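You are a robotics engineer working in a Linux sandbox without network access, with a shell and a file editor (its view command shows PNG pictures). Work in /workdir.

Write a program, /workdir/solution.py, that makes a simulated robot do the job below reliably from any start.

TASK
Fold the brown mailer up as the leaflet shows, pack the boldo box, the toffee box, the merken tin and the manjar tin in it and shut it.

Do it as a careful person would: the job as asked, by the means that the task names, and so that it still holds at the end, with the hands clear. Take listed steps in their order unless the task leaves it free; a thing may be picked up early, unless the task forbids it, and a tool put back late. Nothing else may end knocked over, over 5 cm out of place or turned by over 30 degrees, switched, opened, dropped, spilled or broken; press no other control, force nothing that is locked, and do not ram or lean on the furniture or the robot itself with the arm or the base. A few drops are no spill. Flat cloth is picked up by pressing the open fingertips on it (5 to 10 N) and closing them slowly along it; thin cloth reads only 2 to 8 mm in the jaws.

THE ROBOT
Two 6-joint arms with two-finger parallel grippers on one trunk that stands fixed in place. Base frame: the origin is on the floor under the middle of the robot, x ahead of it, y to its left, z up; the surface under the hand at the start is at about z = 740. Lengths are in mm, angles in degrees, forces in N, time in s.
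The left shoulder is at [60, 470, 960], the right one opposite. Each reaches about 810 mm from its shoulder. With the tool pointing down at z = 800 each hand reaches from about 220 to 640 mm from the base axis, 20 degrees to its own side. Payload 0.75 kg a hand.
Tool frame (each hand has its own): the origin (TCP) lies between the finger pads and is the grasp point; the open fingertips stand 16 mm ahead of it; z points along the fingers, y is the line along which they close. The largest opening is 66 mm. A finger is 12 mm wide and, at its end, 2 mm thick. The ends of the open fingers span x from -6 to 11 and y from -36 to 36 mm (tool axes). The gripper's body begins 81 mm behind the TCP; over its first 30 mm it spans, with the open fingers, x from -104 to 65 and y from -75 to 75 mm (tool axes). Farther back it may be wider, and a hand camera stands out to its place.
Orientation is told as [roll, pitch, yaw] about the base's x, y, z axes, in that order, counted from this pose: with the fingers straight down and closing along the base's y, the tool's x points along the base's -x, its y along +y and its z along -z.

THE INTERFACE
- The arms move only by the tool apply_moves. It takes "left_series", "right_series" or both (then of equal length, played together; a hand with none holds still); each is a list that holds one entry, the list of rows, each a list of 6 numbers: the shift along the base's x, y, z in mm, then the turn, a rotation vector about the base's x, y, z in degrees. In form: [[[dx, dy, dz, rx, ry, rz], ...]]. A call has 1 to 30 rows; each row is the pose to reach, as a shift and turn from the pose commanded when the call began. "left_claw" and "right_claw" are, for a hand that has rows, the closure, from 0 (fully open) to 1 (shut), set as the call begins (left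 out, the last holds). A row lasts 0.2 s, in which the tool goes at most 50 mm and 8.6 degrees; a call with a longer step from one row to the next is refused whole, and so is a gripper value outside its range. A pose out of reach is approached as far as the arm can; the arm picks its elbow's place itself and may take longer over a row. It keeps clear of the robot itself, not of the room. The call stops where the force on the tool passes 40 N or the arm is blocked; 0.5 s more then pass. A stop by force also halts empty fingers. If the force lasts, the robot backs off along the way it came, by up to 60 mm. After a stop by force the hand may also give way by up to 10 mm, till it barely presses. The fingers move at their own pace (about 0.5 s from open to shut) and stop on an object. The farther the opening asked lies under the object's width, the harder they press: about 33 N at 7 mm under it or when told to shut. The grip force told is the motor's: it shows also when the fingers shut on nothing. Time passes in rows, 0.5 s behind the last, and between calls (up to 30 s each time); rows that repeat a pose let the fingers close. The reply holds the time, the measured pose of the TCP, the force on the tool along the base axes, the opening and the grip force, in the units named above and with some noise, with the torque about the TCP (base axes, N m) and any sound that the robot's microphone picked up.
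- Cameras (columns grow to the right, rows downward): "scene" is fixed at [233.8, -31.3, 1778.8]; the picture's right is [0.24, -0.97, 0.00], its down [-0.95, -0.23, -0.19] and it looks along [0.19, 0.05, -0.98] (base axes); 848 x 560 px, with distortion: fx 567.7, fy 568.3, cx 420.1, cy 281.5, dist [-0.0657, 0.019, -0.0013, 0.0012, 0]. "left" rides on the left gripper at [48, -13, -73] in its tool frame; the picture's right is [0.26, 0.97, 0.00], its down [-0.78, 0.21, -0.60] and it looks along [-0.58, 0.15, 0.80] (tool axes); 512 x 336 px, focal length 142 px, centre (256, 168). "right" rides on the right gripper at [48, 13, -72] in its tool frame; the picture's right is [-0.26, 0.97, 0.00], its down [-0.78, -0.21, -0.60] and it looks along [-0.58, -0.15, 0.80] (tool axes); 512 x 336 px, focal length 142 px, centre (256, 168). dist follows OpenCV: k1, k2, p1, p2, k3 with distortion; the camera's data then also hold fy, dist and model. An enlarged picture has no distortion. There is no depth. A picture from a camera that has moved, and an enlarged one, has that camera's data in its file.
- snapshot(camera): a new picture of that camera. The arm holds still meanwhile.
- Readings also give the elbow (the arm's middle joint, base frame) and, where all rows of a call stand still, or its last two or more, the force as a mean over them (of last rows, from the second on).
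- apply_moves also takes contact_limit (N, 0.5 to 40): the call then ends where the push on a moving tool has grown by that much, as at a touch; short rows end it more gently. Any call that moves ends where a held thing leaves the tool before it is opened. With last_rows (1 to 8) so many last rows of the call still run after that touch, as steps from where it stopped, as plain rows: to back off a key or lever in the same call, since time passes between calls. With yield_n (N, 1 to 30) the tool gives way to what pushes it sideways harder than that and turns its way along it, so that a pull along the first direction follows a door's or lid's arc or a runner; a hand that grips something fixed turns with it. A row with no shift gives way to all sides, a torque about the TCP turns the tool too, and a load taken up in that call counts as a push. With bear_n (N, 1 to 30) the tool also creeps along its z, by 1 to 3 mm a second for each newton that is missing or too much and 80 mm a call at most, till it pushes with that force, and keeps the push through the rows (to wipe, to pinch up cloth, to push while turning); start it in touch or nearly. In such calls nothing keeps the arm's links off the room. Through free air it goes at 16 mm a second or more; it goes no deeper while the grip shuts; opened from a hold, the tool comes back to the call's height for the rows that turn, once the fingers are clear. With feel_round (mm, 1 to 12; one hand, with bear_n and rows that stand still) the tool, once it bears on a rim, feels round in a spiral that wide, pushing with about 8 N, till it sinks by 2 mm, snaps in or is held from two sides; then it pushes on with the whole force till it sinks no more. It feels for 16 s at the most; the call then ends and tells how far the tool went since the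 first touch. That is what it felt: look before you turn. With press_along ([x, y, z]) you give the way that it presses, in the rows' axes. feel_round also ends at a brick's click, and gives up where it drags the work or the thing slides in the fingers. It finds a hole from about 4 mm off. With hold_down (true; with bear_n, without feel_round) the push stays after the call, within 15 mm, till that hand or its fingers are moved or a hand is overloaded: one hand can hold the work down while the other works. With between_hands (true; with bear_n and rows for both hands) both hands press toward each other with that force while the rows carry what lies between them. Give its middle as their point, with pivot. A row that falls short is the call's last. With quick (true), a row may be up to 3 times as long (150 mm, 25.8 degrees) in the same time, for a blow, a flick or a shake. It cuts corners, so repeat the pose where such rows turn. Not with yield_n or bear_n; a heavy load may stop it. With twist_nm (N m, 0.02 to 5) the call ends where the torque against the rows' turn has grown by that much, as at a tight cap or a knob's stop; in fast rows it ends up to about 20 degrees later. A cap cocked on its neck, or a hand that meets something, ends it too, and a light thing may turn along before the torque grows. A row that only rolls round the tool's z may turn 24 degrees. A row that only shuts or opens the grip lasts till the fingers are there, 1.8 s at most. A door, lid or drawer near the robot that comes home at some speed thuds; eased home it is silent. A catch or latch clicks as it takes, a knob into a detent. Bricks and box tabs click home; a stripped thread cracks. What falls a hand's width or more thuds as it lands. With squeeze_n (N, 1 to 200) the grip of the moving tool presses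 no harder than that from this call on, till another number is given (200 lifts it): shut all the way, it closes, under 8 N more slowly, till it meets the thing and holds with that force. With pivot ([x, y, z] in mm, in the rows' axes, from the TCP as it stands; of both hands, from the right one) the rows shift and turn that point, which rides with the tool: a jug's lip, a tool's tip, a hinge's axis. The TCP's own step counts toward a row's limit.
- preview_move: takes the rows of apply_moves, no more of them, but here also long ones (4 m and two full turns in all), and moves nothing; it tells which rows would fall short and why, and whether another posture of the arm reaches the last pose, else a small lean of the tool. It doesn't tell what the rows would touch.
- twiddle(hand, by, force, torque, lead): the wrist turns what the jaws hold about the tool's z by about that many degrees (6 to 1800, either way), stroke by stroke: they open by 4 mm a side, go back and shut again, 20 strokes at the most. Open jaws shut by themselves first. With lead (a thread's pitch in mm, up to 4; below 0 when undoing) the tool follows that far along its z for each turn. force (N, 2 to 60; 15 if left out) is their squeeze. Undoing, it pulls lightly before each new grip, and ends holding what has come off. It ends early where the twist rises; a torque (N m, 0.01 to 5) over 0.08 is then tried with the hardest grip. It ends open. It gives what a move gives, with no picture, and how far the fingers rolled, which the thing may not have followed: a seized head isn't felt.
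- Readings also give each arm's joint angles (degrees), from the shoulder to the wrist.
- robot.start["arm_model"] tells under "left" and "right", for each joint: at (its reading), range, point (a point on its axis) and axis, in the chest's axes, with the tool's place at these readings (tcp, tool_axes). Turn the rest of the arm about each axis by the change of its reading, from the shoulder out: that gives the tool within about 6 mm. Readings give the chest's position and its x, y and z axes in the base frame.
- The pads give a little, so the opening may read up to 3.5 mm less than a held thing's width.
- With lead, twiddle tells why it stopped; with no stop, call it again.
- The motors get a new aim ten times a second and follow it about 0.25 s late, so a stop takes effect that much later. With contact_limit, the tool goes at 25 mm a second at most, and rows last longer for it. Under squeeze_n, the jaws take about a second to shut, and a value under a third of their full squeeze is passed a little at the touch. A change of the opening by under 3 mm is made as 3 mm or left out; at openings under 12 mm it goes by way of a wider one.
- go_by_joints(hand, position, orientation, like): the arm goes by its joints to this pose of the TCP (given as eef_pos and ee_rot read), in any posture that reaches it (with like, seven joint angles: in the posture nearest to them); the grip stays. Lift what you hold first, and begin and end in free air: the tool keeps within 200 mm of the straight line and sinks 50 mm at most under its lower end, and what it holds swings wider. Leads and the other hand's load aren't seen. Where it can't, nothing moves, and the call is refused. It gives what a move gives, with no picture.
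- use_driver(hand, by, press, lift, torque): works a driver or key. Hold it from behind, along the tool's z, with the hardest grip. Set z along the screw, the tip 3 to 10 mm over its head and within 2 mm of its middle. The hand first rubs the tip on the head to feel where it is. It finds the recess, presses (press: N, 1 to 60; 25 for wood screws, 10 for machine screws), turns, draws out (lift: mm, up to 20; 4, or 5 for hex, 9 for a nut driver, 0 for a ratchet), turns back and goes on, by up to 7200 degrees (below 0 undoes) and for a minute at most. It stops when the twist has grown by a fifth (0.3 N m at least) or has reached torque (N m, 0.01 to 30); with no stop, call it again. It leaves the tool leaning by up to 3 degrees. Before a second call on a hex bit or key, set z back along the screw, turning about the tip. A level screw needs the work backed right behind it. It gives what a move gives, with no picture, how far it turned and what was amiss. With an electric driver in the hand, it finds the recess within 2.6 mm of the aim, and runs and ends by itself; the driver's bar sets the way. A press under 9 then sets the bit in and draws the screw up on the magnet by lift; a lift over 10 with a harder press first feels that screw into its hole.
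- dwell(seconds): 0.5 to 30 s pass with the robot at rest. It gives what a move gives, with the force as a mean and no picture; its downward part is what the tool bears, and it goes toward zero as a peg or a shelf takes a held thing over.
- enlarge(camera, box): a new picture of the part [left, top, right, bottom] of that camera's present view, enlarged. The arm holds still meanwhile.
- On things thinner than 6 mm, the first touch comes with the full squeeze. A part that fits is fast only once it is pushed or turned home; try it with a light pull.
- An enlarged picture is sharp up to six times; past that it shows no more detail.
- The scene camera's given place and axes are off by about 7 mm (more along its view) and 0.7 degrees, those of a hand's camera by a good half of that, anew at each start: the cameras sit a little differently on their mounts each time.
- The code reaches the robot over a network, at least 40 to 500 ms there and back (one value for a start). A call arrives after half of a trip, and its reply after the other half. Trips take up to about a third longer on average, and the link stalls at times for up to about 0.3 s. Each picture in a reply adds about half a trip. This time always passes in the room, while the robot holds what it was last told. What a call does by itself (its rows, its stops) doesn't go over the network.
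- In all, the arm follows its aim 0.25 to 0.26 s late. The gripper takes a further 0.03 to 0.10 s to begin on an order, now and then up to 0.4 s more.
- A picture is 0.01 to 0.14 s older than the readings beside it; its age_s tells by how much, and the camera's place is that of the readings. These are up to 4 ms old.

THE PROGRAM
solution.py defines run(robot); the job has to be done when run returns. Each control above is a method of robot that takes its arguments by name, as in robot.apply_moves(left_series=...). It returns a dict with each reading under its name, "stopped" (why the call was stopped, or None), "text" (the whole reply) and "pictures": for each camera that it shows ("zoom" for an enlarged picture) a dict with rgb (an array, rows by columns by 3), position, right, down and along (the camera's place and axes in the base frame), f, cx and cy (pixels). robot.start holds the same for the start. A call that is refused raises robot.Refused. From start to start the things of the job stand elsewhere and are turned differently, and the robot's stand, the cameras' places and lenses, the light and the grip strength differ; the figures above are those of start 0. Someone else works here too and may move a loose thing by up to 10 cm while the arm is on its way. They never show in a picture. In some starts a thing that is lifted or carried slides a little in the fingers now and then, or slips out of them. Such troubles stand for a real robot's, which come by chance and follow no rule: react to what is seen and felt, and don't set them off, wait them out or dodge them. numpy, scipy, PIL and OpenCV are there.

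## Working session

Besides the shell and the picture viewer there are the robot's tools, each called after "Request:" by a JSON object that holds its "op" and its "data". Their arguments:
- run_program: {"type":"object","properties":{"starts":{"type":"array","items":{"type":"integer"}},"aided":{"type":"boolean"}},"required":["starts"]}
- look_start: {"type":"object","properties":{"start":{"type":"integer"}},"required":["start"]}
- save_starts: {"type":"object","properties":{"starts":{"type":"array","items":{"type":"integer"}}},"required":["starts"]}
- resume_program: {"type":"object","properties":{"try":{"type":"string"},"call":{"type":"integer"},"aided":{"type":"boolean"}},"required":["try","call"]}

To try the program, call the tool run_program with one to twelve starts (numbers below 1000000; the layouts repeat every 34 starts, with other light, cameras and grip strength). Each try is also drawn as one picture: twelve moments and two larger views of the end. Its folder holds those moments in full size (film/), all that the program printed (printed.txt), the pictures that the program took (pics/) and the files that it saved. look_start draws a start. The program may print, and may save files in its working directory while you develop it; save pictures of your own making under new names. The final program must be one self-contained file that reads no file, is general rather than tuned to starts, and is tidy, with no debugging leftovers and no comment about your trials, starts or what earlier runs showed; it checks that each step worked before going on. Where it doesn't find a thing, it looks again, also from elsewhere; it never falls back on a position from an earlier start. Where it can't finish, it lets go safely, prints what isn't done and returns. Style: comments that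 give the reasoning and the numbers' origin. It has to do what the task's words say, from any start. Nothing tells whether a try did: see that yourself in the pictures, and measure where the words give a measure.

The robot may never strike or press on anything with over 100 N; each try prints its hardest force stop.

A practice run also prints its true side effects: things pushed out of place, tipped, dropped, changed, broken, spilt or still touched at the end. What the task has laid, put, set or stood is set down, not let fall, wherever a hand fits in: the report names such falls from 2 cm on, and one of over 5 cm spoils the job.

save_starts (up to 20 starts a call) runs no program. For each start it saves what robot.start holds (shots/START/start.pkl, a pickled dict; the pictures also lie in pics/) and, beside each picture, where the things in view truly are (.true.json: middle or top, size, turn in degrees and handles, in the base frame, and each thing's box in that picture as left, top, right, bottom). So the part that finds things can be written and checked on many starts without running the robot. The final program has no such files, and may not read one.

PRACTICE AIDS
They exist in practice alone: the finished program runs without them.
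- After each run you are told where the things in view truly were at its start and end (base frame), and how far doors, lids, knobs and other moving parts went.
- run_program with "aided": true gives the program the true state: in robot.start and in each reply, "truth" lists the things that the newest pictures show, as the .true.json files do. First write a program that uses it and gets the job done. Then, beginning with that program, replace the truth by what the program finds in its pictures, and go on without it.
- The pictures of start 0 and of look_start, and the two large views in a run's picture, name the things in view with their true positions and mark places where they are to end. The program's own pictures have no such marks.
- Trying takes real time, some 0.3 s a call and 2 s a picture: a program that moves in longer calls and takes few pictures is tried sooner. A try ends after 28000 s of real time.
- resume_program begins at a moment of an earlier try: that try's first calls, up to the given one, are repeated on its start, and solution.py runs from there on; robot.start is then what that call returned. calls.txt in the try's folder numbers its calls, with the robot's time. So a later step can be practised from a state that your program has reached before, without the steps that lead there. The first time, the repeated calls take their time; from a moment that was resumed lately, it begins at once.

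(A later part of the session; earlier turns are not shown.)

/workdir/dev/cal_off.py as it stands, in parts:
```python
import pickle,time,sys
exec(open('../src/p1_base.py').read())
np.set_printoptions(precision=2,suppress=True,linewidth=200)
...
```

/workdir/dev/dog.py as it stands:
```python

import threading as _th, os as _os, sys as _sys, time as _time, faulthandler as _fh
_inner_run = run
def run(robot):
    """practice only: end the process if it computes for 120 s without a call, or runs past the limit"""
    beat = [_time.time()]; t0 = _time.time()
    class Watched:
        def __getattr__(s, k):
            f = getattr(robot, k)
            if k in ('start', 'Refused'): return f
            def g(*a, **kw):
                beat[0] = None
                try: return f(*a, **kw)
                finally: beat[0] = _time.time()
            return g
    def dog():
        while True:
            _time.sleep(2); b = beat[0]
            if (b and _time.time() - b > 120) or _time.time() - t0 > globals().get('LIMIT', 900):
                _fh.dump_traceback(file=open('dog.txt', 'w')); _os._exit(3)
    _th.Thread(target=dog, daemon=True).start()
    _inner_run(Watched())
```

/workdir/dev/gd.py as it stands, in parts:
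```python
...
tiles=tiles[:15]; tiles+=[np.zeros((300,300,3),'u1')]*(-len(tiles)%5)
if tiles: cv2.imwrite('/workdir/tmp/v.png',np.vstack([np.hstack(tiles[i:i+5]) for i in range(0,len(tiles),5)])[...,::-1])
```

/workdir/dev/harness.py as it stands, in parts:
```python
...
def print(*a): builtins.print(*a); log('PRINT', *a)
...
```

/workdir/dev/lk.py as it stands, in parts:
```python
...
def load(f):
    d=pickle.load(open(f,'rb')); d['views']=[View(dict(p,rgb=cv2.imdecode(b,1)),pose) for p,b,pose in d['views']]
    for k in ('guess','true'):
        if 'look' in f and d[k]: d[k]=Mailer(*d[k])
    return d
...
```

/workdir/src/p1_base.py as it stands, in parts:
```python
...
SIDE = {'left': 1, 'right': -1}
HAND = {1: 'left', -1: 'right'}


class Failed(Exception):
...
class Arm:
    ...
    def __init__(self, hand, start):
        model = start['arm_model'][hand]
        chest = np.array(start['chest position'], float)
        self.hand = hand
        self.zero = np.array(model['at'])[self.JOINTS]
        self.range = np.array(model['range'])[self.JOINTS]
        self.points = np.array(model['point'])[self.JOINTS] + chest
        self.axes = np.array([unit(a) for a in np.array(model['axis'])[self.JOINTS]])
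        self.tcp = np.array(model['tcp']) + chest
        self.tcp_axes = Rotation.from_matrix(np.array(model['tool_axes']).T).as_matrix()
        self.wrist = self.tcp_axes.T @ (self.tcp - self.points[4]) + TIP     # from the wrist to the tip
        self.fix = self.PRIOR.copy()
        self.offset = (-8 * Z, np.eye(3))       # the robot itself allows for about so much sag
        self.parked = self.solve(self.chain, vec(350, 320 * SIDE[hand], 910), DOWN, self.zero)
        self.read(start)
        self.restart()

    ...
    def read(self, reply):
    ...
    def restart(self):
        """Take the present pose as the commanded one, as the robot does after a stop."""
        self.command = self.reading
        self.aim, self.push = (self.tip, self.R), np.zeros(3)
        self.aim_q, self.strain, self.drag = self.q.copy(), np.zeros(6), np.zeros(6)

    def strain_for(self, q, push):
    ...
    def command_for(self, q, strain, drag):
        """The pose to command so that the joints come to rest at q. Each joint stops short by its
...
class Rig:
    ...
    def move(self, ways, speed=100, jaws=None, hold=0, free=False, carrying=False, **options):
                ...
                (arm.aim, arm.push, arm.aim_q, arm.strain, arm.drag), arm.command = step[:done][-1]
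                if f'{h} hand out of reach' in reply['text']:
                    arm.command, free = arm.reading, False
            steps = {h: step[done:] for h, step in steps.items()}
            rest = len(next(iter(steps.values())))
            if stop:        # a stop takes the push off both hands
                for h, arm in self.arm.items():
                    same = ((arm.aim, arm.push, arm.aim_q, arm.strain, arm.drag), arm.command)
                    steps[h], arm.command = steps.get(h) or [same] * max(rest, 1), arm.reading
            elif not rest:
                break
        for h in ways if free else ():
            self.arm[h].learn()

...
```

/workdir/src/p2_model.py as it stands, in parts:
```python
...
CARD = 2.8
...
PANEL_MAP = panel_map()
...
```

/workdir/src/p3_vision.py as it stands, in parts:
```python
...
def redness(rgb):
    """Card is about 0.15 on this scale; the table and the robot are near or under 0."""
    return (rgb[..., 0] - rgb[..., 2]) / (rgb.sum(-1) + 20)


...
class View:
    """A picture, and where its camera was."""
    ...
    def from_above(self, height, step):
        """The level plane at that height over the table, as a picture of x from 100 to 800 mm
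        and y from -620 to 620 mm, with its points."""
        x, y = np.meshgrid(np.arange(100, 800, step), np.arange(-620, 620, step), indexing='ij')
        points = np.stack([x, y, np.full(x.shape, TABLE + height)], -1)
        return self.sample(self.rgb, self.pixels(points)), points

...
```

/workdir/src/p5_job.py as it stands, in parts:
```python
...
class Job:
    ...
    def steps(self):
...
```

```bash
cd /workdir; cat src/p3_vision.py; ls dev; cat dev/mk.py
```

```text
# ---------------------------------------------------------------- pictures

def redness(rgb):
    """Card is about 0.15 on this scale; the table and the robot are near or under 0."""
    return (rgb[..., 0] - rgb[..., 2]) / (rgb.sum(-1) + 20)


def nudged(pose, x):
    """A camera pose shifted by x[:3] and turned by x[3:] about a point 80 mm ahead of it."""
    place, axes = pose
    pivot, turn = place + 80 * axes[:, 2], rot(x[3:])
    return pivot + turn @ (place - pivot) + x[:3], turn @ axes


class View:
    """A picture, and where its camera was."""

    def __init__(self, picture, pose=None):
        self.rgb = cv2.GaussianBlur(np.float32(picture['rgb']), (0, 0), 0.6)
        self.pose = pose or given_pose(picture)
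        self.focal = vec(picture['f'], picture.get('fy', picture['f']))
        self.centre = vec(picture['cx'], picture['cy']) - 0.5
        self.dist = picture.get('dist')

    def pixels(self, points, pose=None):
        place, axes = pose or self.pose
        d = (points - place) @ axes
        p = d[..., :2] / np.maximum(d[..., 2:], 1)
        if self.dist is not None:
            k1, k2, p1, p2, _ = self.dist
            r2 = (p * p).sum(-1, keepdims=True)
            p = p * (1 + k1 * r2 + k2 * r2 * r2 + 2 * p @ vec(p2, p1)[:, None]) + r2 * vec(p2, p1)
        return self.centre + self.focal * p

    def inside(self, pixels, margin=2):
        return ((pixels > margin) & (pixels < vec(*self.rgb.shape[1::-1]) - 1 - margin)).all(-1)

    def sample(self, image, pixels):
        """The image's values at the pixels (rows by columns by 2); 0 outside it."""
        return cv2.remap(image, np.float32(np.clip(pixels, -9, 9999)), None, cv2.INTER_LINEAR)

    def from_above(self, height, step):
        """The level plane at that height over the table, as a picture of x from 100 to 800 mm
        and y from -620 to 620 mm, with its points."""
        x, y = np.meshgrid(np.arange(100, 800, step), np.arange(-620, 620, step), indexing='ij')
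        points = np.stack([x, y, np.full(x.shape, TABLE + height)], -1)
        return self.sample(self.rgb, self.pixels(points)), points

    def learn_card(self, mailer):
        """Take the card's colour from where it is expected, and mask the robot, which is dark and grey."""
        points, inward, _ = mailer.outline(self.pose[0]).transpose(1, 0, 2)
        colours = self.sample(self.rgb, self.pixels(points + 12 * (inward - points))[None])[0]
        colours = colours[colours.sum(1) > 150]
        if len(colours) < 20:
            raise Failed('the mailer is out of view')
        self.card = np.median(colours[redness(colours) >= np.median(redness(colours))], 0)
        dark = (self.rgb.sum(2) < 0.5 * self.card.sum()) & (redness(self.rgb) < 0.45 * redness(self.card))
        dark = cv2.morphologyEx(np.uint8(dark), cv2.MORPH_OPEN, np.ones((7, 7)))      # slits are thinner
        self.free = np.float32(1 - cv2.dilate(dark, np.ones((7, 7))))
        self.cardness = np.float32(np.clip(redness(self.rgb) / redness(self.card), 0, 1) - 0.5) * self.free
        self.coarse = cv2.resize(self.cardness, None, fx=0.25, fy=0.25, interpolation=cv2.INTER_AREA)

    def covered(self, mailer):
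        """How much card, less how much of other things, the mailer's silhouette covers (mm2)."""
        mask = np.zeros(self.coarse.shape, np.uint8)
        for corners in np.split(self.pixels(mailer.corners()), CORNER_SPLITS):
            cv2.fillPoly(mask, [np.int32(2 * corners.clip(-5000, 5000) - 3)], 1, shift=3)
        return 2 * self.coarse[mask > 0].sum() * (4 * np.linalg.norm(vec(380, 0, TABLE) - self.pose[0]) / self.focal[0]) ** 2

    def edged(self, mailer):
        """For each rim point that should show, how clearly an edge lies there (0 to 1)."""
        edges = mailer.outline(self.pose[0])[mailer.shows(self.pose[0])]
        clear = self.across(edges, 1.5)[3]
        return clear.max(1)[~np.isnan(clear).any(1) & self.inside(self.pixels(edges[:, 0]), 6)]

    def across(self, edges, reach, pose=None):
        """Look across edges (as Mailer.outline gives them), reach mm either way. Returns their pixels
        and outward normals, the offsets tried, and how clearly card ends at each (0 to 1; nan if unseen)."""
        pixels, inward, along = self.pixels(edges, pose).transpose(1, 0, 2)
        along = (along - pixels) / (np.linalg.norm(along - pixels, axis=1, keepdims=True) + 1e-9)
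        normals = along[:, ::-1] * (1, -1)
        normals *= np.sign((normals * (pixels - inward)).sum(1, keepdims=True))
        reach = max(2.5, reach * self.focal[0] / np.median(np.linalg.norm(edges[:, 0] - self.pose[0], axis=1)))
        spacing = max(0.5, reach / 10)
        offsets = spacing * np.arange(-round(reach / spacing) - 3, round(reach / spacing) + 4)
        line = pixels[:, None] + offsets[:, None] * normals[:, None]
        colours = sum(self.sample(self.rgb, line + k * spacing * along[:, None]) for k in (-2, 0, 2)) / 3
        near, far = colours[:, 1:-5] + colours[:, 2:-4], colours[:, 4:-2] + colours[:, 5:-1]
        change = (near - far) / (near + far).sum(2, keepdims=True).clip(400)
        contrast = np.hypot(2 * change.sum(2), 8 * (change[..., 0] - change[..., 2]))
        is_card = np.clip(2.5 * redness(colours[:, :-6]) / max(0.05, redness(self.card)) - 0.6, 0, 1)
        seen = self.sample(self.free, line[:, 3:-3]) > 0.9
        return pixels, normals, offsets[3:-3], np.where(seen, is_card * contrast / (contrast + 0.25), np.nan)

    def match(self, thing, reach, pose):
        """The thing's rim points whose edge is found, the pixels where, and the edges' normals."""
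        edges = thing.outline(pose[0])
        chosen = np.flatnonzero(thing.shows(pose[0]) & self.inside(self.pixels(edges[:, 0], pose)))
        if not len(chosen):
            return chosen, np.zeros((0, 2)), np.zeros((0, 2))
        pixels, normals, offsets, clear = self.across(edges[chosen], reach, pose)
        clear, rows = np.nan_to_num(clear), np.arange(len(chosen))
        best = np.argmax(clear * (1 - 0.4 * (offsets / offsets[-1]) ** 2), 1).clip(1, len(offsets) - 2)
        before, peak, after = (clear[rows, best + k] for k in (-1, 0, 1))
        offset = offsets[best] + (offsets[1] - offsets[0]) * (after - before) / (2 * (2 * peak - before - after) + 1e-6)
        found = (peak > 0.2) & (peak >= np.maximum(before, after)) & (np.minimum(before, after) > 0)
        return chosen[found], (pixels + offset[:, None] * normals)[found], normals[found]


def fit(views, model, x, prior, spread, reaches):
    """Fit x so that the edges of model(x), a thing and the views' camera poses, lie on those in the
    views, looking less far from round to round. Returns x, its spread and the count of edges met."""
    for reach in reaches:
        thing, poses = model(x)
        matches = [view.match(thing, reach, pose) for view, pose in zip(views, poses)]

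        def misses(x):
            thing, poses = model(x)
            return np.concatenate([((view.pixels(thing.outline(pose[0])[chosen, 0], pose) - pixels) * normals).sum(1)
                                   for view, pose, (chosen, pixels, normals) in zip(views, poses, matches)])

        x, left = refine(misses, x, prior, spread, (max(0.7, 0.3 * reach),) * 2)
    return x, left, int((np.abs(misses(x)) < 1).sum())


def place_camera(view, blank, doubt):
    """The view's camera pose from the flat blank's outline and the
    count of edges met. A coarse search over turns of up to doubt degrees comes first."""
    view.learn_card(blank)
    points, inward, _ = blank.outline(view.pose[0])[blank.shows(view.pose[0])].transpose(1, 0, 2)
    band = np.array([points + k * (inward - points) for k in (12, 5, -5, -12)])
    x = np.zeros(6)
    for size in (doubt, doubt / 3):
        tries = [x + np.r_[0, 0, 0, view.pose[1] @ vec(a, b, c) * size / 4]
                 for a in range(-4, 5) for b in range(-4, 5) for c in (-3, 0, 3)]
        x = max(tries, key=lambda x: vec(1, 1, -1, -1) @ view.sample(view.cardness, view.pixels(band, nudged(view.pose, x))).sum(1))
    x, _, count = fit([view], lambda x: (blank, [nudged(view.pose, x)]), x, np.zeros(6),
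                         doubt * vec(1.5, 1.5, 1.5, 0.6, 0.6, 0.6), (12, 8, 5, 3, 2))
    return nudged(view.pose, x), count


def find_blank(view):
    """The flat blank in a view of the table, or None: its shape is tried at all places and turns
    on the reddish parts of the table's plane, then its outline is fitted."""
    rgb, points = view.from_above(CARD, 4)
    red = np.float32(redness(rgb) * (rgb.sum(2) > 120))
    shape = np.float32(PANEL_MAP[2::4, 2::4] >= 0)
    shape = shape - cv2.dilate(shape, np.ones((9, 9))) / 2       # card inside, none in a border round it
    image = cv2.copyMakeBorder(np.clip(red, 0.02, 0.14) - 0.08, 75, 75, 75, 75, cv2.BORDER_CONSTANT, value=0)
    best = (-np.inf,)
    for yaw in range(-180, 180, 3):
        turned = cv2.warpAffine(shape, cv2.getRotationMatrix2D((74.5, 74.5), yaw, 1), shape.shape)
        _, score, _, (column, row) = cv2.minMaxLoc(cv2.matchTemplate(image, turned, cv2.TM_CCORR)[:-1, :-1])
        best = max(best, (score, row, column, yaw))
    start = np.r_[points[best[1], best[2], :2], best[3]]
    view.learn_card(Mailer((*start[:2], TABLE), start[2]))
    x, _, count = fit([view], lambda x: (Mailer((*x[:2], TABLE), x[2]), [view.pose]), start, start, vec(20, 20, 5), (12, 8, 5, 3))
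    return Mailer((*x[:2], TABLE), x[2]) if count > 60 else None


def read_mailer(views, before, expected):
    """The mailer in the views, and the share of its rim that is found there. The search begins both
    from how it was before and from the folds that are expected now. Silhouettes place it roughly,
    edges decide between folds that cover the same, and a fit of all the edges finishes."""
    def covered(m):
        return sum(view.covered(m) for view in views)

    def clearest(tries):
        areas = np.array([covered(m) for m in tries])
        close = [(area / 60 + sum((view.edged(m) - 0.3).sum() for view in views), k)
                 for k, (m, area) in enumerate(zip(tries, areas)) if area > areas.max() - 900]
        return tries[max(close)[1]]

    def slid(m, steps):
        for step in steps:
            best = max((m.moved(*shift) for shift in np.r_[np.zeros((1, 3)), np.eye(3), -np.eye(3)] * step * (1, 1, 0.4)), key=covered)
            m = best
        return m

    def searched(m):
        m = slid(m, (24, 24, 12, 12, 12, 6, 6, 6, 3, 3, 3))
        for name in expected:
            if 'inner' not in name:     # the strip over the inner wall is too narrow to tell its two creases apart
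                m = max((m.but({name: angle}) for angle in (m.folds[name], *range(0, 150, 5))), key=lambda k: covered(k) - 3 * abs(k.folds[name] - m.folds[name]))
        return slid(m, (6, 3, 3, 1.5, 1.5, 1.5))

    for view in views:
        view.learn_card(before)
    m = clearest([searched(m) for m in [before.but(expected)] + [before] * bool(expected)])
    for name in expected:
        if 'inner' not in name:
            m = clearest([m.but({name: angle}) for angle in (m.folds[name], *range(0, 150, 4))])

    def model(x):
        return Mailer((*x[:2], TABLE), x[2], dict(zip(m.folds, x[3:]))), [nudged(view.pose, d) for view, d in zip(views, x[3 + len(m.folds):].reshape(-1, 6))]

    # The calibrated cameras are good to about 0.7 mm and 0.1 degrees.
    x = np.r_[m.origin[:2], m.yaw, list(m.folds.values()), np.zeros(6 * len(views))]
    spread = np.r_[5, 5, 2, [1 if 'inner' in name else 5 if name in expected else 3 for name in m.folds], ([0.7] * 3 + [0.1] * 3) * len(views)]
    m, poses = model(fit(views, model, x, x, spread, (6, 4, 2.5, 2))[0])
    for view, pose in zip(views, poses):
        view.pose = pose
    return m, np.mean(np.concatenate([view.edged(m) for view in views]) > 0.25)


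def coloured_patches(view, name, card):
    """The pixels of each patch that has the good's colour. The card's colour in the same camera
    takes the cast out; 1.23, 1.02, 0.75 is the card against the grey table."""
    rgb = view.rgb / card * (1.23, 1.02, 0.75)
    r, g, b = (rgb / (rgb.sum(2, keepdims=True) + 0.12)).transpose(2, 0, 1)
    warm, green = r - b, g - (r + b) / 2
    red, yellow = (warm > 0.12) & (green < -0.045), (warm > 0.215) & (green > 0.02)
    own = {'toffee box': warm < -0.11, 'boldo box': (green > 0.055) & (warm < 0.12), 'manjar tin': yellow, 'merken tin': red}[name]
    mask = red | yellow | (warm > 0.25) if 'tin' in name else own      # the red tin has a golden rim
    mask = cv2.morphologyEx(np.uint8(mask), cv2.MORPH_OPEN, np.ones((2, 2)))
    for bridge in (5, 10):      # a white label, up to 15 mm wide, parts the colour
        gap = 2 * int(view.focal[0] / (view.pose[0][2] - TABLE - 30) * bridge) + 1
        count, labels, sizes, _ = cv2.connectedComponentsWithStats(cv2.dilate(mask, np.ones((gap, gap))))
        for label in np.argsort(-sizes[1:, 4])[:12] + 1:
            patch = (labels == label) & (mask > 0)
            if patch.sum() > 40 and own[patch].mean() > 0.3 and (name != 'manjar tin' or red[patch].mean() < 0.15):
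                yield cv2.convexHull(cv2.findNonZero(np.uint8(patch)))[:, 0] - 0.5


def outline_misses(view, good, patch):
    """By how many pixels the good's picture reaches farther than the patch, in 24 directions. A standing
    tin's side is often too dark to show its colour, so a miss within the side counts for less."""
    angles = np.radians(np.arange(0, 360, 15))
    directions = np.array([np.cos(angles), np.sin(angles)])
    reach = view.pixels(good.points()) @ directions - (patch @ directions).max(0)
    whole = reach.max(0)
    return 0.6 * np.clip(0, reach[1::2].max(0), whole) + 0.4 * whole if good.round else whole


def find_good(view, name, card, floor=0.0):
    """The good whose outline best fits a patch of its colour, lying that high over the table, and its
    mean miss in mm (5 at most)."""
    best = (None, 5.0)
    place, axes = view.pose
    for patch in coloured_patches(view, name, card):
        ray = axes @ np.r_[((patch.min(0) + patch.max(0)) / 2 - view.centre) / view.focal, 1]
        depth = (TABLE + floor + 15 - place[2]) / min(ray[2], -1e-3)
        spot, noise = (place + depth * ray)[:2], view.focal[0] / depth
        if not (150 < spot[0] < 800 and abs(spot[1]) < 600):
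            continue
        for order in ((0, 1, 2), (0, 2, 1)):
            def good(x):
                return Good(name, (*x[:2], TABLE + floor + GOODS[name][order[2]] / 2), x[2], order)

            def misses(x):
                return outline_misses(view, good(x), patch) / noise

            x = min((np.r_[spot, yaw] for yaw in range(0, 180, 15)), key=lambda x: np.abs(misses(x)).sum())
            x = refine(misses, x, x, vec(30, 30, 20), (10, 5, 2, 1.5))[0]
            miss = np.abs(misses(x)).clip(0, 8).mean() + 0.8 * (order[2] != 2)       # tumbling is the rarer case
            best = min(best, (good(x), miss), key=lambda found: found[1])
    return best
_t.py
b.sh
cal_off.py
dog.py
dry.py
fix.pkl
fric.pkl
gd.py
handpic.py
harness.py
ikpart.py
kin.py
l2.sh
lab.py
last.sh
lg.sh
lk.py
m1.py
mk.py
mont.py
off.py
old
plan.py
rd.py
t1.py
t2.py
t3.py
t4.py
t5.py
t6.py
truevsread.pkl
vis0.py
x0.py
x1.py
x2.py
x3.py
x4.py
x5.py
x6.py
"""mk.py [key=value ...] [resume=RUN:mark]: builds ../solution.py with the harness"""
import sys,glob,pickle,base64,os
os.chdir('/workdir/dev')
opt=dict(TRUST='False',SNAP='()',STOP='None',LIMIT='2400'); opt.update(a.split('=',1) for a in sys.argv[1:])
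res='None'
if 'resume' in opt:
    run,name=opt.pop('resume').split(':'); d=glob.glob(f'../runs/{run}*')[0]; M=pickle.load(open(d+'/marks.pkl','rb')); name=[k for k in M if name in k][0]
    n,b=M[name]; res=repr((n,base64.b64encode(b),name)); print('resume',os.path.basename(d),'call',n,name)
extra=open(opt.pop('with')).read() if 'with' in opt else ''
parts=[open(f).read() for f in sorted(glob.glob('../src/p*.py'))]+[''.join(f'{k} = {v}\n' for k,v in opt.items())+f'RESUME = {res}\n',open('harness.py').read(),extra,open('dog.py').read()]
src='\n'.join(parts); compile(src,'solution.py','exec'); open('../solution.py','w').write(src)
```

View /workdir/runs/091_start8/pics/003_scene.png

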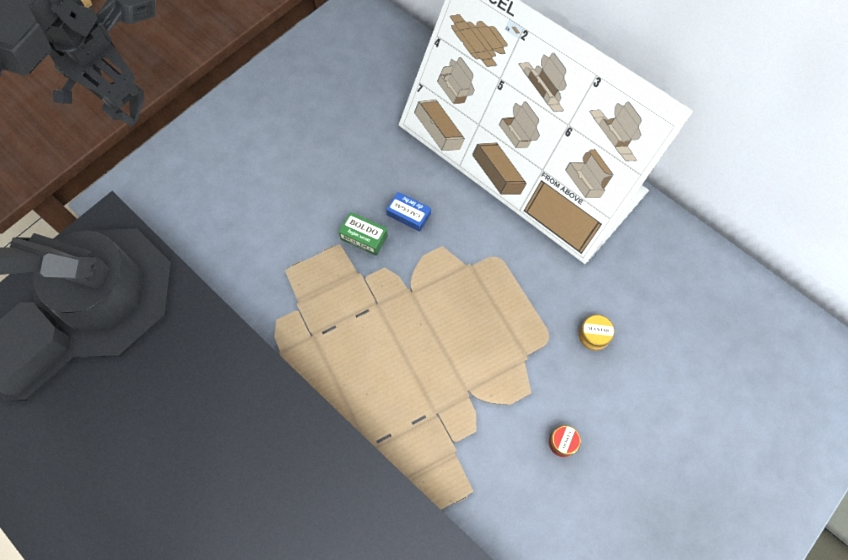

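```bash
cd /workdir/dev; cat t6.py; cat lab.py | head -60; cat ../runs/091_start8/pics/003_scene.json; ls ../runs/091_start8 ../runs/091_start8/pics; cat harness.py
```

```text
exec(open('off.py').read()); import json,time,os
np.set_printoptions(precision=0)
for n in range(36):
    v=View(start(n)['pictures']['scene']); m=find_blank(v); T={t['name']:t for t in json.load(open(f'/workdir/shots/{n}/pics/000_scene.true.json'))['things']}; t=time.time()
    if m is None or 'brown mailer' not in T: continue
    off=m.origin[:2]-T['brown mailer']['centre'][:2]; o=[]
    for name in GOODS:
        g,miss=find_good(v,name,v.card)
        o.append('   -   ' if g is None else f'{miss:.1f}:?' if name not in T else f"{miss:.1f}:{np.linalg.norm(g.centre[:2]-off-T[name]['centre'][:2]):.0f}"+(f"/{(g.yaw-T[name]['yaw']+90)%180-90:.0f}" if 'box' in name else '')+'T'*(g.order[2]!=2))
    print(n,*o,end=' |' if n%2==0 else '\n')
import numpy as np, cv2, pickle, time
from scipy.spatial.transform import Rotation as Rot
np.set_printoptions(precision=1, suppress=True, linewidth=200)
X, Y, Z = np.eye(3)
_log = open('log.txt', 'w')
_print = print
def print(*a): _print(*a, file=_log, flush=True)
R0 = np.diag([-1., 1, -1])
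TIP = np.array([2.5, 0, 16.])
def rot(ax, deg): return Rot.from_rotvec(np.asarray(ax, float) * np.radians(deg)).as_matrix()
def rvec(R): return np.degrees(Rot.from_matrix(R).as_rotvec())
def tool(az, tilt, spin=0): return rot(Z, az) @ rot(Y, -tilt) @ R0 @ rot(Z, spin)
def V(*a): return np.array(a, float)

class Lab:
    def __init__(s, robot, cmd=None):
        s.robot = robot; s.take(robot.start); s.T = {}
        s.cmd = {h: (s.p[h].copy(), s.R[h].copy() if robot.start['t'] > 0 else R0.copy()) for h in ('left', 'right')}
        s.take(robot.start)
    def take(s, r):
        if 'left_eef_pos' in r:
            s.r = r
            s.p = {h: np.array(r[h + '_eef_pos']) for h in ('left', 'right')}
            s.R = {h: Rot.from_euler('xyz', r[h + '_ee_rot'], degrees=True).as_matrix() @ R0 for h in ('left', 'right')}
        if r.get('truth') and hasattr(s, 'T'):
            for t in r['truth']: s.T[t['name'].replace('brown mailer ', '')] = t
        return r
    def tip(s, h): return s.p[h] + s.R[h] @ TIP
    def ctip(s, h): return s.cmd[h][0] + s.cmd[h][1] @ TIP
    def go(s, left=None, right=None, speed=150, claw={}, hold=0, **kw):
        """left/right: list of (tip, R or None) way points"""
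        ways = {h: w for h, w in (('left', left), ('right', right)) if w is not None}
        n = max(len(w) for w in ways.values())
        cur = {h: (s.ctip(h), s.cmd[h][1]) for h in ways}
        rows = {h: [] for h in ways}
        for i in range(n):
            nxt = {}
            for h, w in ways.items():
                p, R = w[min(i, len(w) - 1)]
                nxt[h] = (cur[h][0] if p is None else np.array(p, float), cur[h][1] if R is None else R)
            k = max(max(np.linalg.norm(nxt[h][0] - cur[h][0]) / (speed * .2), np.linalg.norm(rvec(nxt[h][1] @ cur[h][1].T)) / 8) for h in ways)
            k = max(1, int(np.ceil(k - 1e-6)))
            for h in ways:
                dv = rvec(nxt[h][1] @ cur[h][1].T)
                for j in range(1, k + 1):
                    R = rot(dv, j / k) @ cur[h][1]
                    rows[h].append((cur[h][0] + (nxt[h][0] - cur[h][0]) * j / k - R @ TIP, R))
            cur = nxt
        for h in ways: rows[h] += [rows[h][-1]] * hold
        N = len(rows[h])
        for a in range(0, N, 30):
            args = dict(kw)
            for h in ways:
                p0, Rc = s.cmd[h]
                args[h + '_series'] = [[[float(x) for x in (*(p - p0), *rvec(R @ Rc.T))] for p, R in rows[h][a:a + 30]]]
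                if h in claw: args[h + '_claw'] = float(claw[h])
            r = s.take(s.robot.apply_moves(**args))
            for h in ways: s.cmd[h] = rows[h][a:a + 30][-1]
            extra = [l for l in r['text'].split('\n') if not l.startswith(('t:', 'stop', 'left_', 'right_', 'chest', 'left joints', 'right joints'))]
            if extra: print('   !', extra)
{"position": [124.4, -126.8, 1738.0], "right": [0.6787, -0.7344, 0.0], "down": [-0.6741, -0.6229, -0.397], "along": [0.2916, 0.2694, -0.9178], "f": 646.5, "cx": 420.1, "cy": 281.5, "fy": 647.1, "dist": [-0.0657, 0.019, -0.0013, 0.0012, 0], "model": "radial", "age_s": 0.109}../runs/091_start8:
calls.txt
film
film.png
log.txt
marks.pkl
pics
printed.txt
solution.py

../runs/091_start8/pics:
000_left.json
000_left.png
000_right.json
000_right.png
000_scene.json
000_scene.png
003_scene.json
003_scene.png
006_scene.json
006_scene.png
009_scene.json
009_scene.png

# ---------------------------------------------------------------- practice harness
import pickle, base64, traceback, builtins, sys, time as _t
np.set_printoptions(precision=1, suppress=True, linewidth=220)
_log = open('log.txt', 'w'); _T0 = _t.time()
def log(*a): builtins.print(*a, file=_log, flush=True)
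def print(*a): builtins.print(*a); log('PRINT', *a)
TRUTH = {}; CALLS = [0]; MARKS = {}; LAST = {}; FRAME = [0, 0, 0]; JOB = []
CENTRE = {'back': (86.2, 0), 'front': (-85.7, 0), 'lid': (170.5, 0), 'tuck': (251.3, 0), 'floor': (0, 0)}
for _h, _s in SIDE.items(): CENTRE |= {f'{_h} {k}': (u, _s * v) for k, (u, v) in {'back ear': (84.8, 124.9), 'front ear': (-84.8, 124.8), 'outer': (0, 132.9), 'top': (0, 165.9), 'inner': (0, 198.1), 'wing': (171.3, 113.5)}.items()}
def short(k):
    for a, b in {'left': 'L', 'right': 'R', 'front': 'f', 'back': 'b', 'outer': 'out', 'inner': 'in', ' ': ''}.items(): k = k.replace(a, b)
    return k
def panel_name(k): return 'floor' if k == 'brown mailer' else k.replace('brown mailer ', '').replace(' wall top', ' top').replace(' wall', '').replace('lid wing', 'wing').replace(' flap', '')
def note_truth(r):
    for t in r.get('truth') or []: TRUTH[panel_name(t['name'])] = dict(t, call=CALLS[0])
def true_mailer(since):
    """in the true frame, from the parts seen since that call"""
    names = [k for k in PANELS if k != 'floor']; fresh = [k for k in PANELS if k in TRUTH and TRUTH[k]['call'] >= since]
    f = TRUTH['floor']; x0 = np.r_[f['centre'][:2], f['yaw'] + 90, [TRUTH.get(k, {}).get('now', 0) for k in names]]
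    mk = lambda x: Mailer((*x[:2], TABLE), x[2], dict(zip(names, x[3:])))
    if 'DRY' in globals() or len(fresh) < 2: return mk(x0)
    def misses(x): m = mk(x); return np.concatenate([(m.on(k, *CENTRE[k]) - TRUTH[k]['centre']) * (1, 1, 0.3) for k in fresh]) / 0.4
    return mk(refine(misses, x0, x0, np.r_[20, 20, 10, [0.1 if k in fresh else 20 for k in names]], (50, 10, 4, 3))[0])
def to_mine(p): return np.r_[(rot(Z, FRAME[2]) @ vec(*p[:2], 0))[:2] + FRAME[:2], p[2]]
def mine(m): return Mailer(to_mine(m.origin), m.yaw + FRAME[2], m.folds)
def tell(m): return f"{m.origin[:2]} {m.yaw:.1f} " + ' '.join(f'{short(k)}={v:.0f}' for k, v in m.folds.items() if abs(v) > 1.5)
class Logged:
    def __init__(s, robot): s._r = robot; s.start = robot.start; s.Refused = robot.Refused; note_truth(robot.start)
    def __getattr__(s, k):
        f = getattr(s._r, k)
        def g(*a, **kw):
            r = f(*a, **kw); CALLS[0] += 1; note_truth(r); LAST['r'] = r
            extra = [l for l in r['text'].split('\n') if l and not l.startswith(('t:', 'stops so far', 'left_', 'right_', 'chest', 'left joints', 'right joints', 'truth', 'picture'))]
            if extra and k not in ('snapshot', 'enlarge'): log(f'   ![{CALLS[0]}]', ' / '.join(extra)[:200])
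            return r
        return g
def _flat(o):
    if isinstance(o, Logged): return ('@robot',)
    if globals().get(type(o).__name__) is type(o): return ('@obj', id(o), type(o).__name__, _flat(o.__dict__))
    if type(o) is dict: return {k: ('@zeros', v.shape) if k == 'rgb' else _flat(v) for k, v in o.items()}
    if type(o) in (list, tuple): return type(o)(_flat(v) for v in o)
    return o
def _build(o, robot, seen):
    if type(o) is tuple and o and isinstance(o[0], str):
        if o[0] == '@robot': return robot
        if o[0] == '@zeros': return np.zeros(o[1], np.uint8)
        if o[0] == '@obj':
            if o[1] not in seen:
                c = globals()[o[2]]; seen[o[1]] = x = c.__new__(c); x.__dict__.update(_build(o[3], robot, seen))
            return seen[o[1]]
    if type(o) is dict: return {k: _build(v, robot, seen) for k, v in o.items()}
    if type(o) in (list, tuple): return type(o)(_build(v, robot, seen) for v in o)
    return o
def mark(name):
    MARKS[name] = (CALLS[0], pickle.dumps((_flat(JOB[0]), TRUTH, FRAME)))
    pickle.dump(MARKS, open('marks.pkl', 'wb')); log(f"=== {name}: call {CALLS[0]}, t {LAST.get('r', {}).get('t', 0):.0f}, real {_t.time() - _T0:.0f}")
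def caller():
    f = sys._getframe(2); out = []
    while f and len(out) < 2:
        if f.f_code.co_name not in ('go', 'move', 'approach', '_move', 'settle', '<lambda>', 'insist', 'carry'): out.append(f.f_code.co_name + ('' if out else f':{f.f_lineno}'))
        f = f.f_back
    return out[0]
_move = Rig.move
def move(rig, ways, *a, **k):
    try: return _move(rig, ways, *a, **k)
    finally:
        m = JOB[0].mailer; who = caller(); snap = ''
        if any(who.startswith(w) for w in SNAP) and not k.get('free') and 'DRY' not in globals():
            rig.robot.snapshot(camera='scene')
            if 'floor' in TRUTH: snap = f"| tilt {TRUTH['floor']['tilt']} " + tell(mine(true_mailer(CALLS[0])))
        if m: log(f'[{CALLS[0]}]', who, *[f"{h[0]} {m.own(rig.arm[h].tip)} e {rig.arm[h].tip - rig.arm[h].aim[0]} F {np.round(rig.arm[h].force).astype(int)} w{rig.arm[h].width:.0f}" for h in ways], snap)
Rig.move = move
_View = View.__init__
def _view_init(v, picture, pose=None): _View(v, picture, pose); v.picture = picture
View.__init__ = _view_init
def record(kind, views, **data):
    if 'DRY' in globals(): return
    pics = [({k: x for k, x in v.picture.items() if k != 'rgb'}, cv2.imencode('.png', np.uint8(v.picture['rgb']))[1], v.pose) for v in views]
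    pickle.dump(dict(data, views=pics), open(f'{kind}_{CALLS[0]:04d}.pkl', 'wb'))
flat = lambda m: (m.origin, m.yaw, m.folds)
_read = globals().get('read_mailer')
def read_mailer(views, before, expected):
    t0 = _t.time(); found = None; share = 1; true = mine(true_mailer(CALLS[0] - len(views) + 1)) if 'floor' in TRUTH else None
    record('look', views, before=flat(before), expected=expected, true=true and flat(true), fresh=[k for k in TRUTH if TRUTH[k]['call'] > CALLS[0] - len(views)], card=JOB[0].eyes.card)
    try: found, share = _read(views, before, expected)
    except Failed as e:
        log('   VISION failed:', e)
        if TRUST: raise
    if true: log(f'[{CALLS[0]}] LOOK true', f"tilt {TRUTH['floor']['tilt']}", tell(true))
    if found: log(f'[{CALLS[0]}] LOOK seen', tell(found), f'(share {share:.2f}, {_t.time() - t0:.1f} s)')
    if true and found:
        off = {k: found.folds[k] - v for k, v in true.folds.items() if abs(found.folds[k] - v) > 3}; d = found.origin - true.origin
        log('      MISS', d[:2], f'{found.yaw - true.yaw:.1f}', ' '.join(f'{short(k)}{v:+.0f}' for k, v in off.items()))
        if not TRUST and (share <= 0.7 or np.linalg.norm(d) > 4 or abs(found.yaw - true.yaw) > 2 or any(abs(v) > (9 if 'top' not in k and 'inner' not in k else 15) for k, v in off.items())): found = None; share = 1; log('      USING TRUTH')
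    return found or true, share
_find = find_good
def find_good(view, name, card, floor=0.0):
    found, miss = _find(view, name, card, floor); t = TRUTH.get(name); fresh = t and t['call'] == CALLS[0]
    true = t and Good(name, to_mine(t['centre']), t['yaw'] + FRAME[2]); far = view.pose[0][2] > 1400
    record('good_' + name[:3], [view], name=name, card=card, floor=floor, true=t and (true.centre, true.yaw, t['tilt'], fresh))
    log(f'[{CALLS[0]}] GOOD', name, 'scene' if far else 'hand', found and (found.centre, round(found.yaw), found.order), f'miss {miss:.1f}', t and f"true {true.centre} {true.yaw:.0f} tilt {t['tilt']} {'' if fresh else 'STALE'}")
    if not TRUST and fresh:
        bad = not found or miss >= 3.5 or np.linalg.norm(found.centre - true.centre) > (25 if far else 4) or not found.round and abs((found.yaw - true.yaw + 90) % 180 - 90) > (25 if far else 6)
        if bad: log('      USING TRUTH'); return true, 0
    return found, miss
_calibrate = Arm.calibrate
def calibrate(arm, sights): out = _calibrate(arm, sights); log('   calibrated', arm.hand, out, 'foot', arm.fix[17:]); return out
Arm.calibrate = calibrate
def set_frame(job):
    if 'floor' not in TRUTH: return
    t = true_mailer(CALLS[0]); FRAME[2] = job.mailer.yaw - t.yaw; FRAME[:2] = (job.mailer.origin - rot(Z, FRAME[2]) @ t.origin)[:2]
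    log('   frame: mailer off by', (job.mailer.origin - t.origin)[:2], f'{FRAME[2]:.1f}')
def _after(name):
    f = getattr(Job, name)
    def g(job, *a, **k): out = f(job, *a, **k); set_frame(job); return out
    setattr(Job, name, g)
_after('locate_blank'); _after('calibrate')
_steps = Job.steps
def steps(job):
    skipping = RESUME
    for what, step in _steps(job):
        if skipping and what != RESUME[2]: continue
        skipping = False; mark(what)
        if what == STOP: return
        yield what, step
    mark('end')
Job.steps = steps
_Job = Job.__init__
def _job_init(job, robot):
    JOB.append(job)
    if not RESUME: return _Job(job, robot)
    CALLS[0] = RESUME[0]; obj, truth, FRAME[:] = pickle.loads(base64.b64decode(RESUME[1])); TRUTH.update(truth)
    job.__dict__.update(_build(obj, robot, {}).__dict__)
Job.__init__ = _job_init
_run = run
def run(robot):
    try: _run(Logged(robot))
    except Exception: log(traceback.format_exc()[-1500:]); builtins.print('EXC', traceback.format_exc()[-300:])
```

```bash
cd /workdir/dev; cat off.py; cat ../runs/091_start8/log.txt | head -20; cat > fb.py <<'E'
exec(open('off.py').read()); import json,sys
from PIL import Image
f=sys.argv[1]
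pic=json.load(open(f[:-4]+'.json')); pic['rgb']=np.array(Image.open(f).convert('RGB'))
view=View(pic)
rgb, points = view.from_above(CARD, 4)
red = np.float32(redness(rgb) * (rgb.sum(2) > 120))
shape = np.float32(PANEL_MAP[2::4, 2::4] >= 0)
shape = shape - cv2.dilate(shape, np.ones((9, 9))) / 2
image = cv2.copyMakeBorder(np.clip(red, 0.02, 0.14) - 0.08, 75, 75, 75, 75, cv2.BORDER_CONSTANT, value=0)
o=[]
for yaw in range(-180, 180, 3):
    turned = cv2.warpAffine(shape, cv2.getRotationMatrix2D((74.5, 74.5), yaw, 1), shape.shape)
    _, score, _, (column, row) = cv2.minMaxLoc(cv2.matchTemplate(image, turned, cv2.TM_CCORR)[:-1, :-1])
    o.append((round(score),yaw,*points[row,column,:2]))
print(sorted(o)[::-1][:8])
cv2.imwrite('/workdir/tmp/v.png',np.vstack([np.uint8(rgb[::-1,::-1,::-1]),np.uint8(np.clip(red*1200,0,255))[::-1,::-1,None].repeat(3,2)]).repeat(2,0).repeat(2,1))
E
timeout 100 python3 fb.py ../runs/091_start8/pics/003_scene.png; grep -o '"name": "brown mailer",[^}]*' ../shots/8/pics/000_scene.true.json | head -2
```

```text
import pickle, glob, numpy as np
exec(''.join(open(f).read() for f in sorted(glob.glob('/workdir/src/p*.py'))))
np.set_printoptions(precision=1, suppress=True, linewidth=200)
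def start(n): return pickle.load(open(f'/workdir/shots/{n}/start.pkl','rb'))
def track(arm, poses, q=None, n=12):
    """joints along straight legs; returns list of q or None"""
    q = arm.q if q is None else q; out=[]
    p0,R0 = arm.true(q)[:2]
    for p1,R1 in poses:
        w = rvec(R1@R0.T)
        for k in range(1,n+1):
            q2 = arm.solve(arm.true, p0+(p1-p0)*k/n, rot(w,k/n)@R0, q)
            if q2 is None: out.append(None); return out
            q=q2
        out.append(q); p0,R0=p1,R1
    return out
def boxpts(x0,x1,y0,y1,d0,d1,n=5):
    g=np.array(np.meshgrid(*[np.linspace(0,1,n)]*3)).reshape(3,-1).T; g=g[((g==0)|(g==1)).any(1)]
    return np.array([x0,y0,-d0])+g*[x1-x0,y1-y0,d0-d1]
def hull(w,hand):
    P={}
    for nm,s in (('fing+',1),('fing-',-1)):
        pts=[]
        for d in (0,4,8,13,19,26,34,42,51,60,74,88):
            hx=np.interp(d,[0,60,68,88],[7,30,30,20]); t=np.interp(d,[0,58,88],[2,27,25])
            pts+=[(x,s*(w/2+y),-d) for x in np.linspace(-hx,hx,5) for y in (0,t/2,t)]
        P[nm]=np.array(pts)
    P['rail']=np.vstack([boxpts(-32,24,y,y+38,88,111,4) for y in (-76,-38,0,38)])
    P['motor']=boxpts(-35,20,-22,22,111,150,4); P['wrist']=boxpts(-28,28,-32,32,150,230)
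    P['d405']=np.array([(x,y,-d) for x0,d0,x1,d1 in((-104,110,-55,128),(-107,135,-70,150),(-55,128,-35,135)) for k in np.linspace(0,1,5) for x,d in [(x0+k*(x1-x0),d0+k*(d1-d0))] for y in np.linspace(-24,24,4)])
    c=-13*SIDE[hand]; P['cube']=boxpts(36,63,c-13,c+13,84,108,3)
    return P
def polydist(P,poly):
    a=poly; b=np.roll(poly,-1,0); e=b-a; d=P[:,None]-a
    t=np.clip((d*e).sum(2)/np.maximum((e*e).sum(1),1e-9),0,1); dist=np.linalg.norm(d-t[...,None]*e,axis=2).min(1)
    cr=((a[:,1]>P[:,None,1])!=(b[:,1]>P[:,None,1]))&(P[:,None,0]<a[:,0]+(P[:,None,1]-a[:,1])*e[:,0]/np.where(e[:,1]==0,1e-9,e[:,1]))
    return np.where(cr.sum(1)%2==1,0,dist),np.where(cr.sum(1)%2==1,dist,0)
def clear(m,hand,tip,R,w,other=None,lim=8):
    out=[]; H={k:tip+p@R.T for k,p in hull(w,hand).items()}
    for k,P in H.items():
        z=P[:,2].min()-740
        if z<lim: out.append(f'{k}/table {z:.0f}')
        pl=np.maximum(P[:,0]-164,P[:,2]-828).min()
        if pl<lim: out.append(f'{k}/plate {pl:.0f}')
        for n in PANELS:
            Q,t=m.frame(n); L=(P-t)@Q; o,i=polydist(L[:,:2],PANELS[n][3]); d=np.hypot(o,L[:,2]).min()-1.4
            ins=o==0
            if ins.any() and L[ins,2].min()<0<L[ins,2].max(): d=-min(-L[ins,2].min(),L[ins,2].max(),i[np.abs(L[:,2])<12].max(initial=0))-1.4
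            if d<lim and (t+Q@vec(*PANELS[n][3].mean(0),0))[2]>743: out.append(f'{k}/{n} {d:.0f}')
    if other:
        O=np.vstack([other[1]+p@other[2].T for p in hull(other[3],other[0]).values()]); A=np.vstack(list(H.values()))
        from scipy.spatial import cKDTree; out.append(f'hands {cKDTree(O).query(A)[0].min():.0f}')
    return ', '.join(out)
def ik(arm,tip,R):
    """all postures: both wrist flips, wrapped"""
    q0=arm.solve(arm.true,tip-215*R[:,2]-215*Z,DOWN,arm.q); out=[]
    if q0 is None: return []
    for q4 in (0,60,-60,120,-120):
        for q5 in (50,-40):
            for q6 in (-100,0,100):
                q=arm.solve(arm.true,tip,R,np.r_[q0[:3],q4,q5,q6])
                if q is not None:
                    q=(q+180)%360-180
                    if not any(np.abs(q-p).max()<8 for p in out): out.append(q)
        if len(out)>1: break
    return [np.round(q).astype(int) for q in sorted(out,key=lambda q:-q[4])]
def scan(arm, poses, flip):
    """follow poses (dense) in one wrist posture; returns text with margins"""
    k=len(poses)//2; qs=[q for q in ik(arm,*poses[k]) if (q[4]<0)==flip and q[2]>0]
    if not qs: return 'no ik'
    out={}
    for seq in (range(k,len(poses)),range(k,-1,-1)):
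        q=qs[0].astype(float)
        for i in seq:
            q=arm.solve(arm.true,*poses[i],q)
            if q is None: return f'lost at {i}'
            out[i]=q
    Q=np.array([out[i] for i in range(len(poses))]); mg=np.minimum(Q-arm.range[:,0],arm.range[:,1]-Q).min(0)
    return f'{"ok " if mg.min()>4 and np.abs(Q[:,4]).min()>12 else "BAD"} margin {mg.min():.0f}(q{mg.argmin()+1}) |q5|>{np.abs(Q[:,4]).min():.0f} q3>{Q[:,2].min():.0f}'
def sp(m,e,tau,v,r,th,back=0,spin=-90,s=1):
    a = cross(m.along(e, 0), Z); H = m.at(e * FRONT, s * v, 1.4); R0 = rot(m.along(1, 0), -s * tau) @ tool(m.yaw, 0, spin * s)
    T = rot(a, th - 90); return (H + T @ (r * Z - back * R0[:, 2]), T @ R0)
def ep(m,e,tau,rad,z,al,back=0,spin=-90,s=1,wall=88):
    """pinch on an ear, folded by al about its crease"""
    nm='back' if e>0 else 'front'; k=m.but({nm:wall}); Q,t=k.frame(nm)
    up=Q@vec(e,0,0); P=k.on(nm,e*(FRONT+z),s*EAR); out=m.along(0,s)
    R0=rot(cross(m.along(e,0),Z),wall-90)@rot(m.along(1,0),-s*tau)@tool(m.yaw,0,spin*s); T=rot(up*e*s,al)
    return P+T@(rad*out-back*R0[:,2]),T@R0
=== making room: call 0, t 0, real 0
PRINT Not done: making room, and all after it (the flat mailer is not to be seen).
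PRINT The hands could not be drawn back.
[(90, -18, np.float64(280.0), np.float64(112.0)), (87, -21, np.float64(284.0), np.float64(120.0)), (82, -15, np.float64(284.0), np.float64(108.0)), (76, -24, np.float64(288.0), np.float64(124.0)), (75, -12, np.float64(288.0), np.float64(108.0)), (66, -9, np.float64(292.0), np.float64(108.0)), (66, -27, np.float64(296.0), np.float64(128.0)), (61, 117, np.float64(380.0), np.float64(36.0))]
"name": "brown mailer", "centre": [260.0, 106.0, 741.0], "size": [206.0, 113.0, 3.0], "yaw": -109.0, "tilt": 0, "foot_top_z": [740.0, 743.0], "box": [311, 303, 437, 447]
```

View /workdir/tmp/v.png

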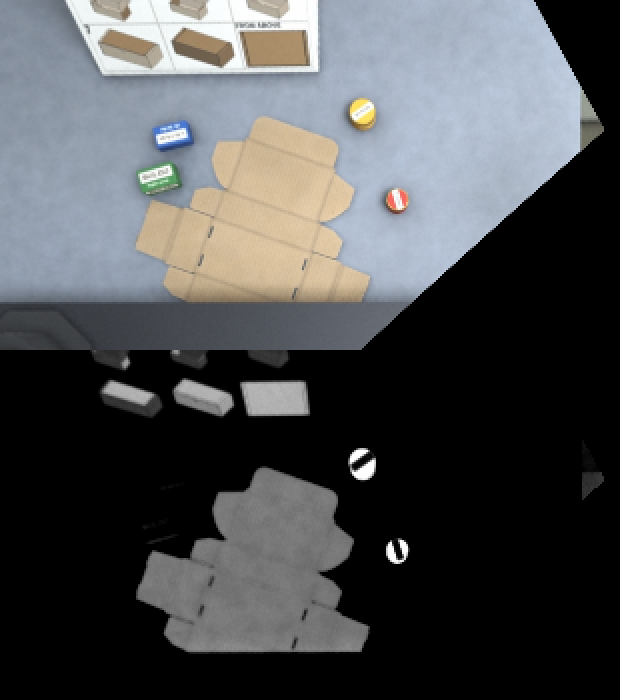

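```bash
cd /workdir; cp -r src tmp/src_091; python3 - <<'E'
import re
def sub(f,a,b):
    s=open(f).read(); assert s.count(a)==1,(f,a,s.count(a)); open(f,'w').write(s.replace(a,b))
f='src/p3_vision.py'
sub(f,'''    on the reddish parts of the table's plane, then its outline is fitted."""
    rgb, points = view.from_above(CARD, 4)
    red = np.float32(redness(rgb) * (rgb.sum(2) > 120))
''','''    on the parts of the table's plane that are redder than the table, then its outline is fitted."""
    rgb, points = view.from_above(CARD, 4)
    middle = rgb[25:115, 50:-50].reshape(-1, 3)
    lit = rgb.sum(2) > 0.5 * np.percentile(middle.sum(1), 70)        # the dark robot may hide card or table
    red = redness(rgb) - np.median(redness(middle[lit[25:115, 50:-50].ravel()]))
''')
sub(f,"np.clip(red, 0.02, 0.14) - 0.08, 75","np.float32(np.clip(red - 0.1, -0.05, 0.05) * lit), 75")
f='src/p1_base.py'
sub(f,"        self.offset = (-8 * Z, np.eye(3))       # the robot itself allows for about so much sag\n","")
sub(f,'''        """Take the present pose as the commanded one, as the robot does after a stop."""
        self.command = self.reading
        self.aim, self.push = (self.tip, self.R), np.zeros(3)
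        self.aim_q, self.strain, self.drag = self.q.copy(), np.zeros(6), np.zeros(6)
''','''        """Take the present pose as the aim."""
        self.aim, self.push = (self.tip, self.R), np.zeros(3)
        self.aim_q, self.strain, self.drag = self.q.copy(), np.zeros(6), np.zeros(6)
        self.rebase()

    def rebase(self):
        """At the start and after a stop, the robot counts from the present pose and itself allows for the sag."""
        self.command, self.offset = self.reading, NO_OFFSET
        tip, R = self.command_for(self.q, 0, 0)
        self.offset = (self.reading[0] - tip, self.reading[1] @ R.T)
''')
sub(f,"HAND = {1: 'left', -1: 'right'}\n","HAND = {1: 'left', -1: 'right'}\nNO_OFFSET = (np.zeros(3), np.eye(3))\n")
sub(f,'''                    steps[h], arm.command = steps.get(h) or [same] * max(rest, 1), arm.reading
''','''                    steps[h], arm.command = steps.get(h) or [same] * max(rest, 1), arm.reading
XXX''')
E
sed -n '/    def move(self, ways/,/    def within_limits/p' src/p1_base.py | head -5; grep -n "out of reach" -B2 -A3 runs/091_start*/log.txt | head -40
```

```text
    def move(self, ways, speed=100, jaws=None, hold=0, free=False, carrying=False, **options):
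        """Play way points of one or both hands, and then hold rows more. jaws is the opening in mm for
        the first hand, or a dict; free says that the move ends touching nothing, so that its miss can
        be learned from."""
        rows = self.plan(ways, speed)
```

```bash
cd /workdir; grep -n "left the tool" -B2 -A2 runs/091_start23/log.txt | cut -c1-220 | head -70
```

```text
16-[52] pick:1039 l [-14.3 365.4   7.4] e [-0.6  1.7 -0.6] F [ 2 -1  5] w66 
17-[53] pick:1041 l [-14.8 365.7   6.3] e [-1.1  2.  -1.7] F [1 0 6] w39 
18:   ![54] stopped in row 5 (left hand): the held thing left the tool; the commanded pose is now the measured one
19-[54] put_aside:1083 l [ 40.9 384.7  44.8] e [0. 0. 0.] F [2 0 0] w0 
20:PRINT toffee box: the move was stopped: stopped in row 5 (left hand): the held thing left the tool; the commanded pose is now the measured one
21-[55] put_aside:1083 l [ 41.3 385.1  45.3] e [0.5 0.3 0.5] F [ 3 -1 -7] w66 
22-[56] put_aside:1083 l [ 47.  384.6 110.8] e [ 5.5 -1.1  5.5] F [ 0 -1 -8] w66 
--
57-[98] pick:1039 r [ 113.6 -290.5   14.6] e [-1.  -0.3 -1.4] F [1 1 4] w66 
58-[99] pick:1041 r [ 113.4 -290.6   14.1] e [-1.2 -0.4 -1.9] F [ 1 -1  5] w40 
59:   ![100] stopped in row 5 (right hand): the held thing left the tool; the commanded pose is now the measured one
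60-[100] put_aside:1083 r [ 170.4 -333.5   53.7] e [0. 0. 0.] F [-1 -1 -1] w0 
61:PRINT merken tin: the move was stopped: stopped in row 5 (right hand): the held thing left the tool; the commanded pose is now the measured one
62-[101] put_aside:1083 r [ 171.8 -333.3   54.5] e [1.5 0.1 0.8] F [ 5  2 -6] w66 
63-[102] put_aside:1083 r [ 176.8 -331.6  122.3] e [5.2 1.1 7.9] F [ 2  0 -7] w66 
```

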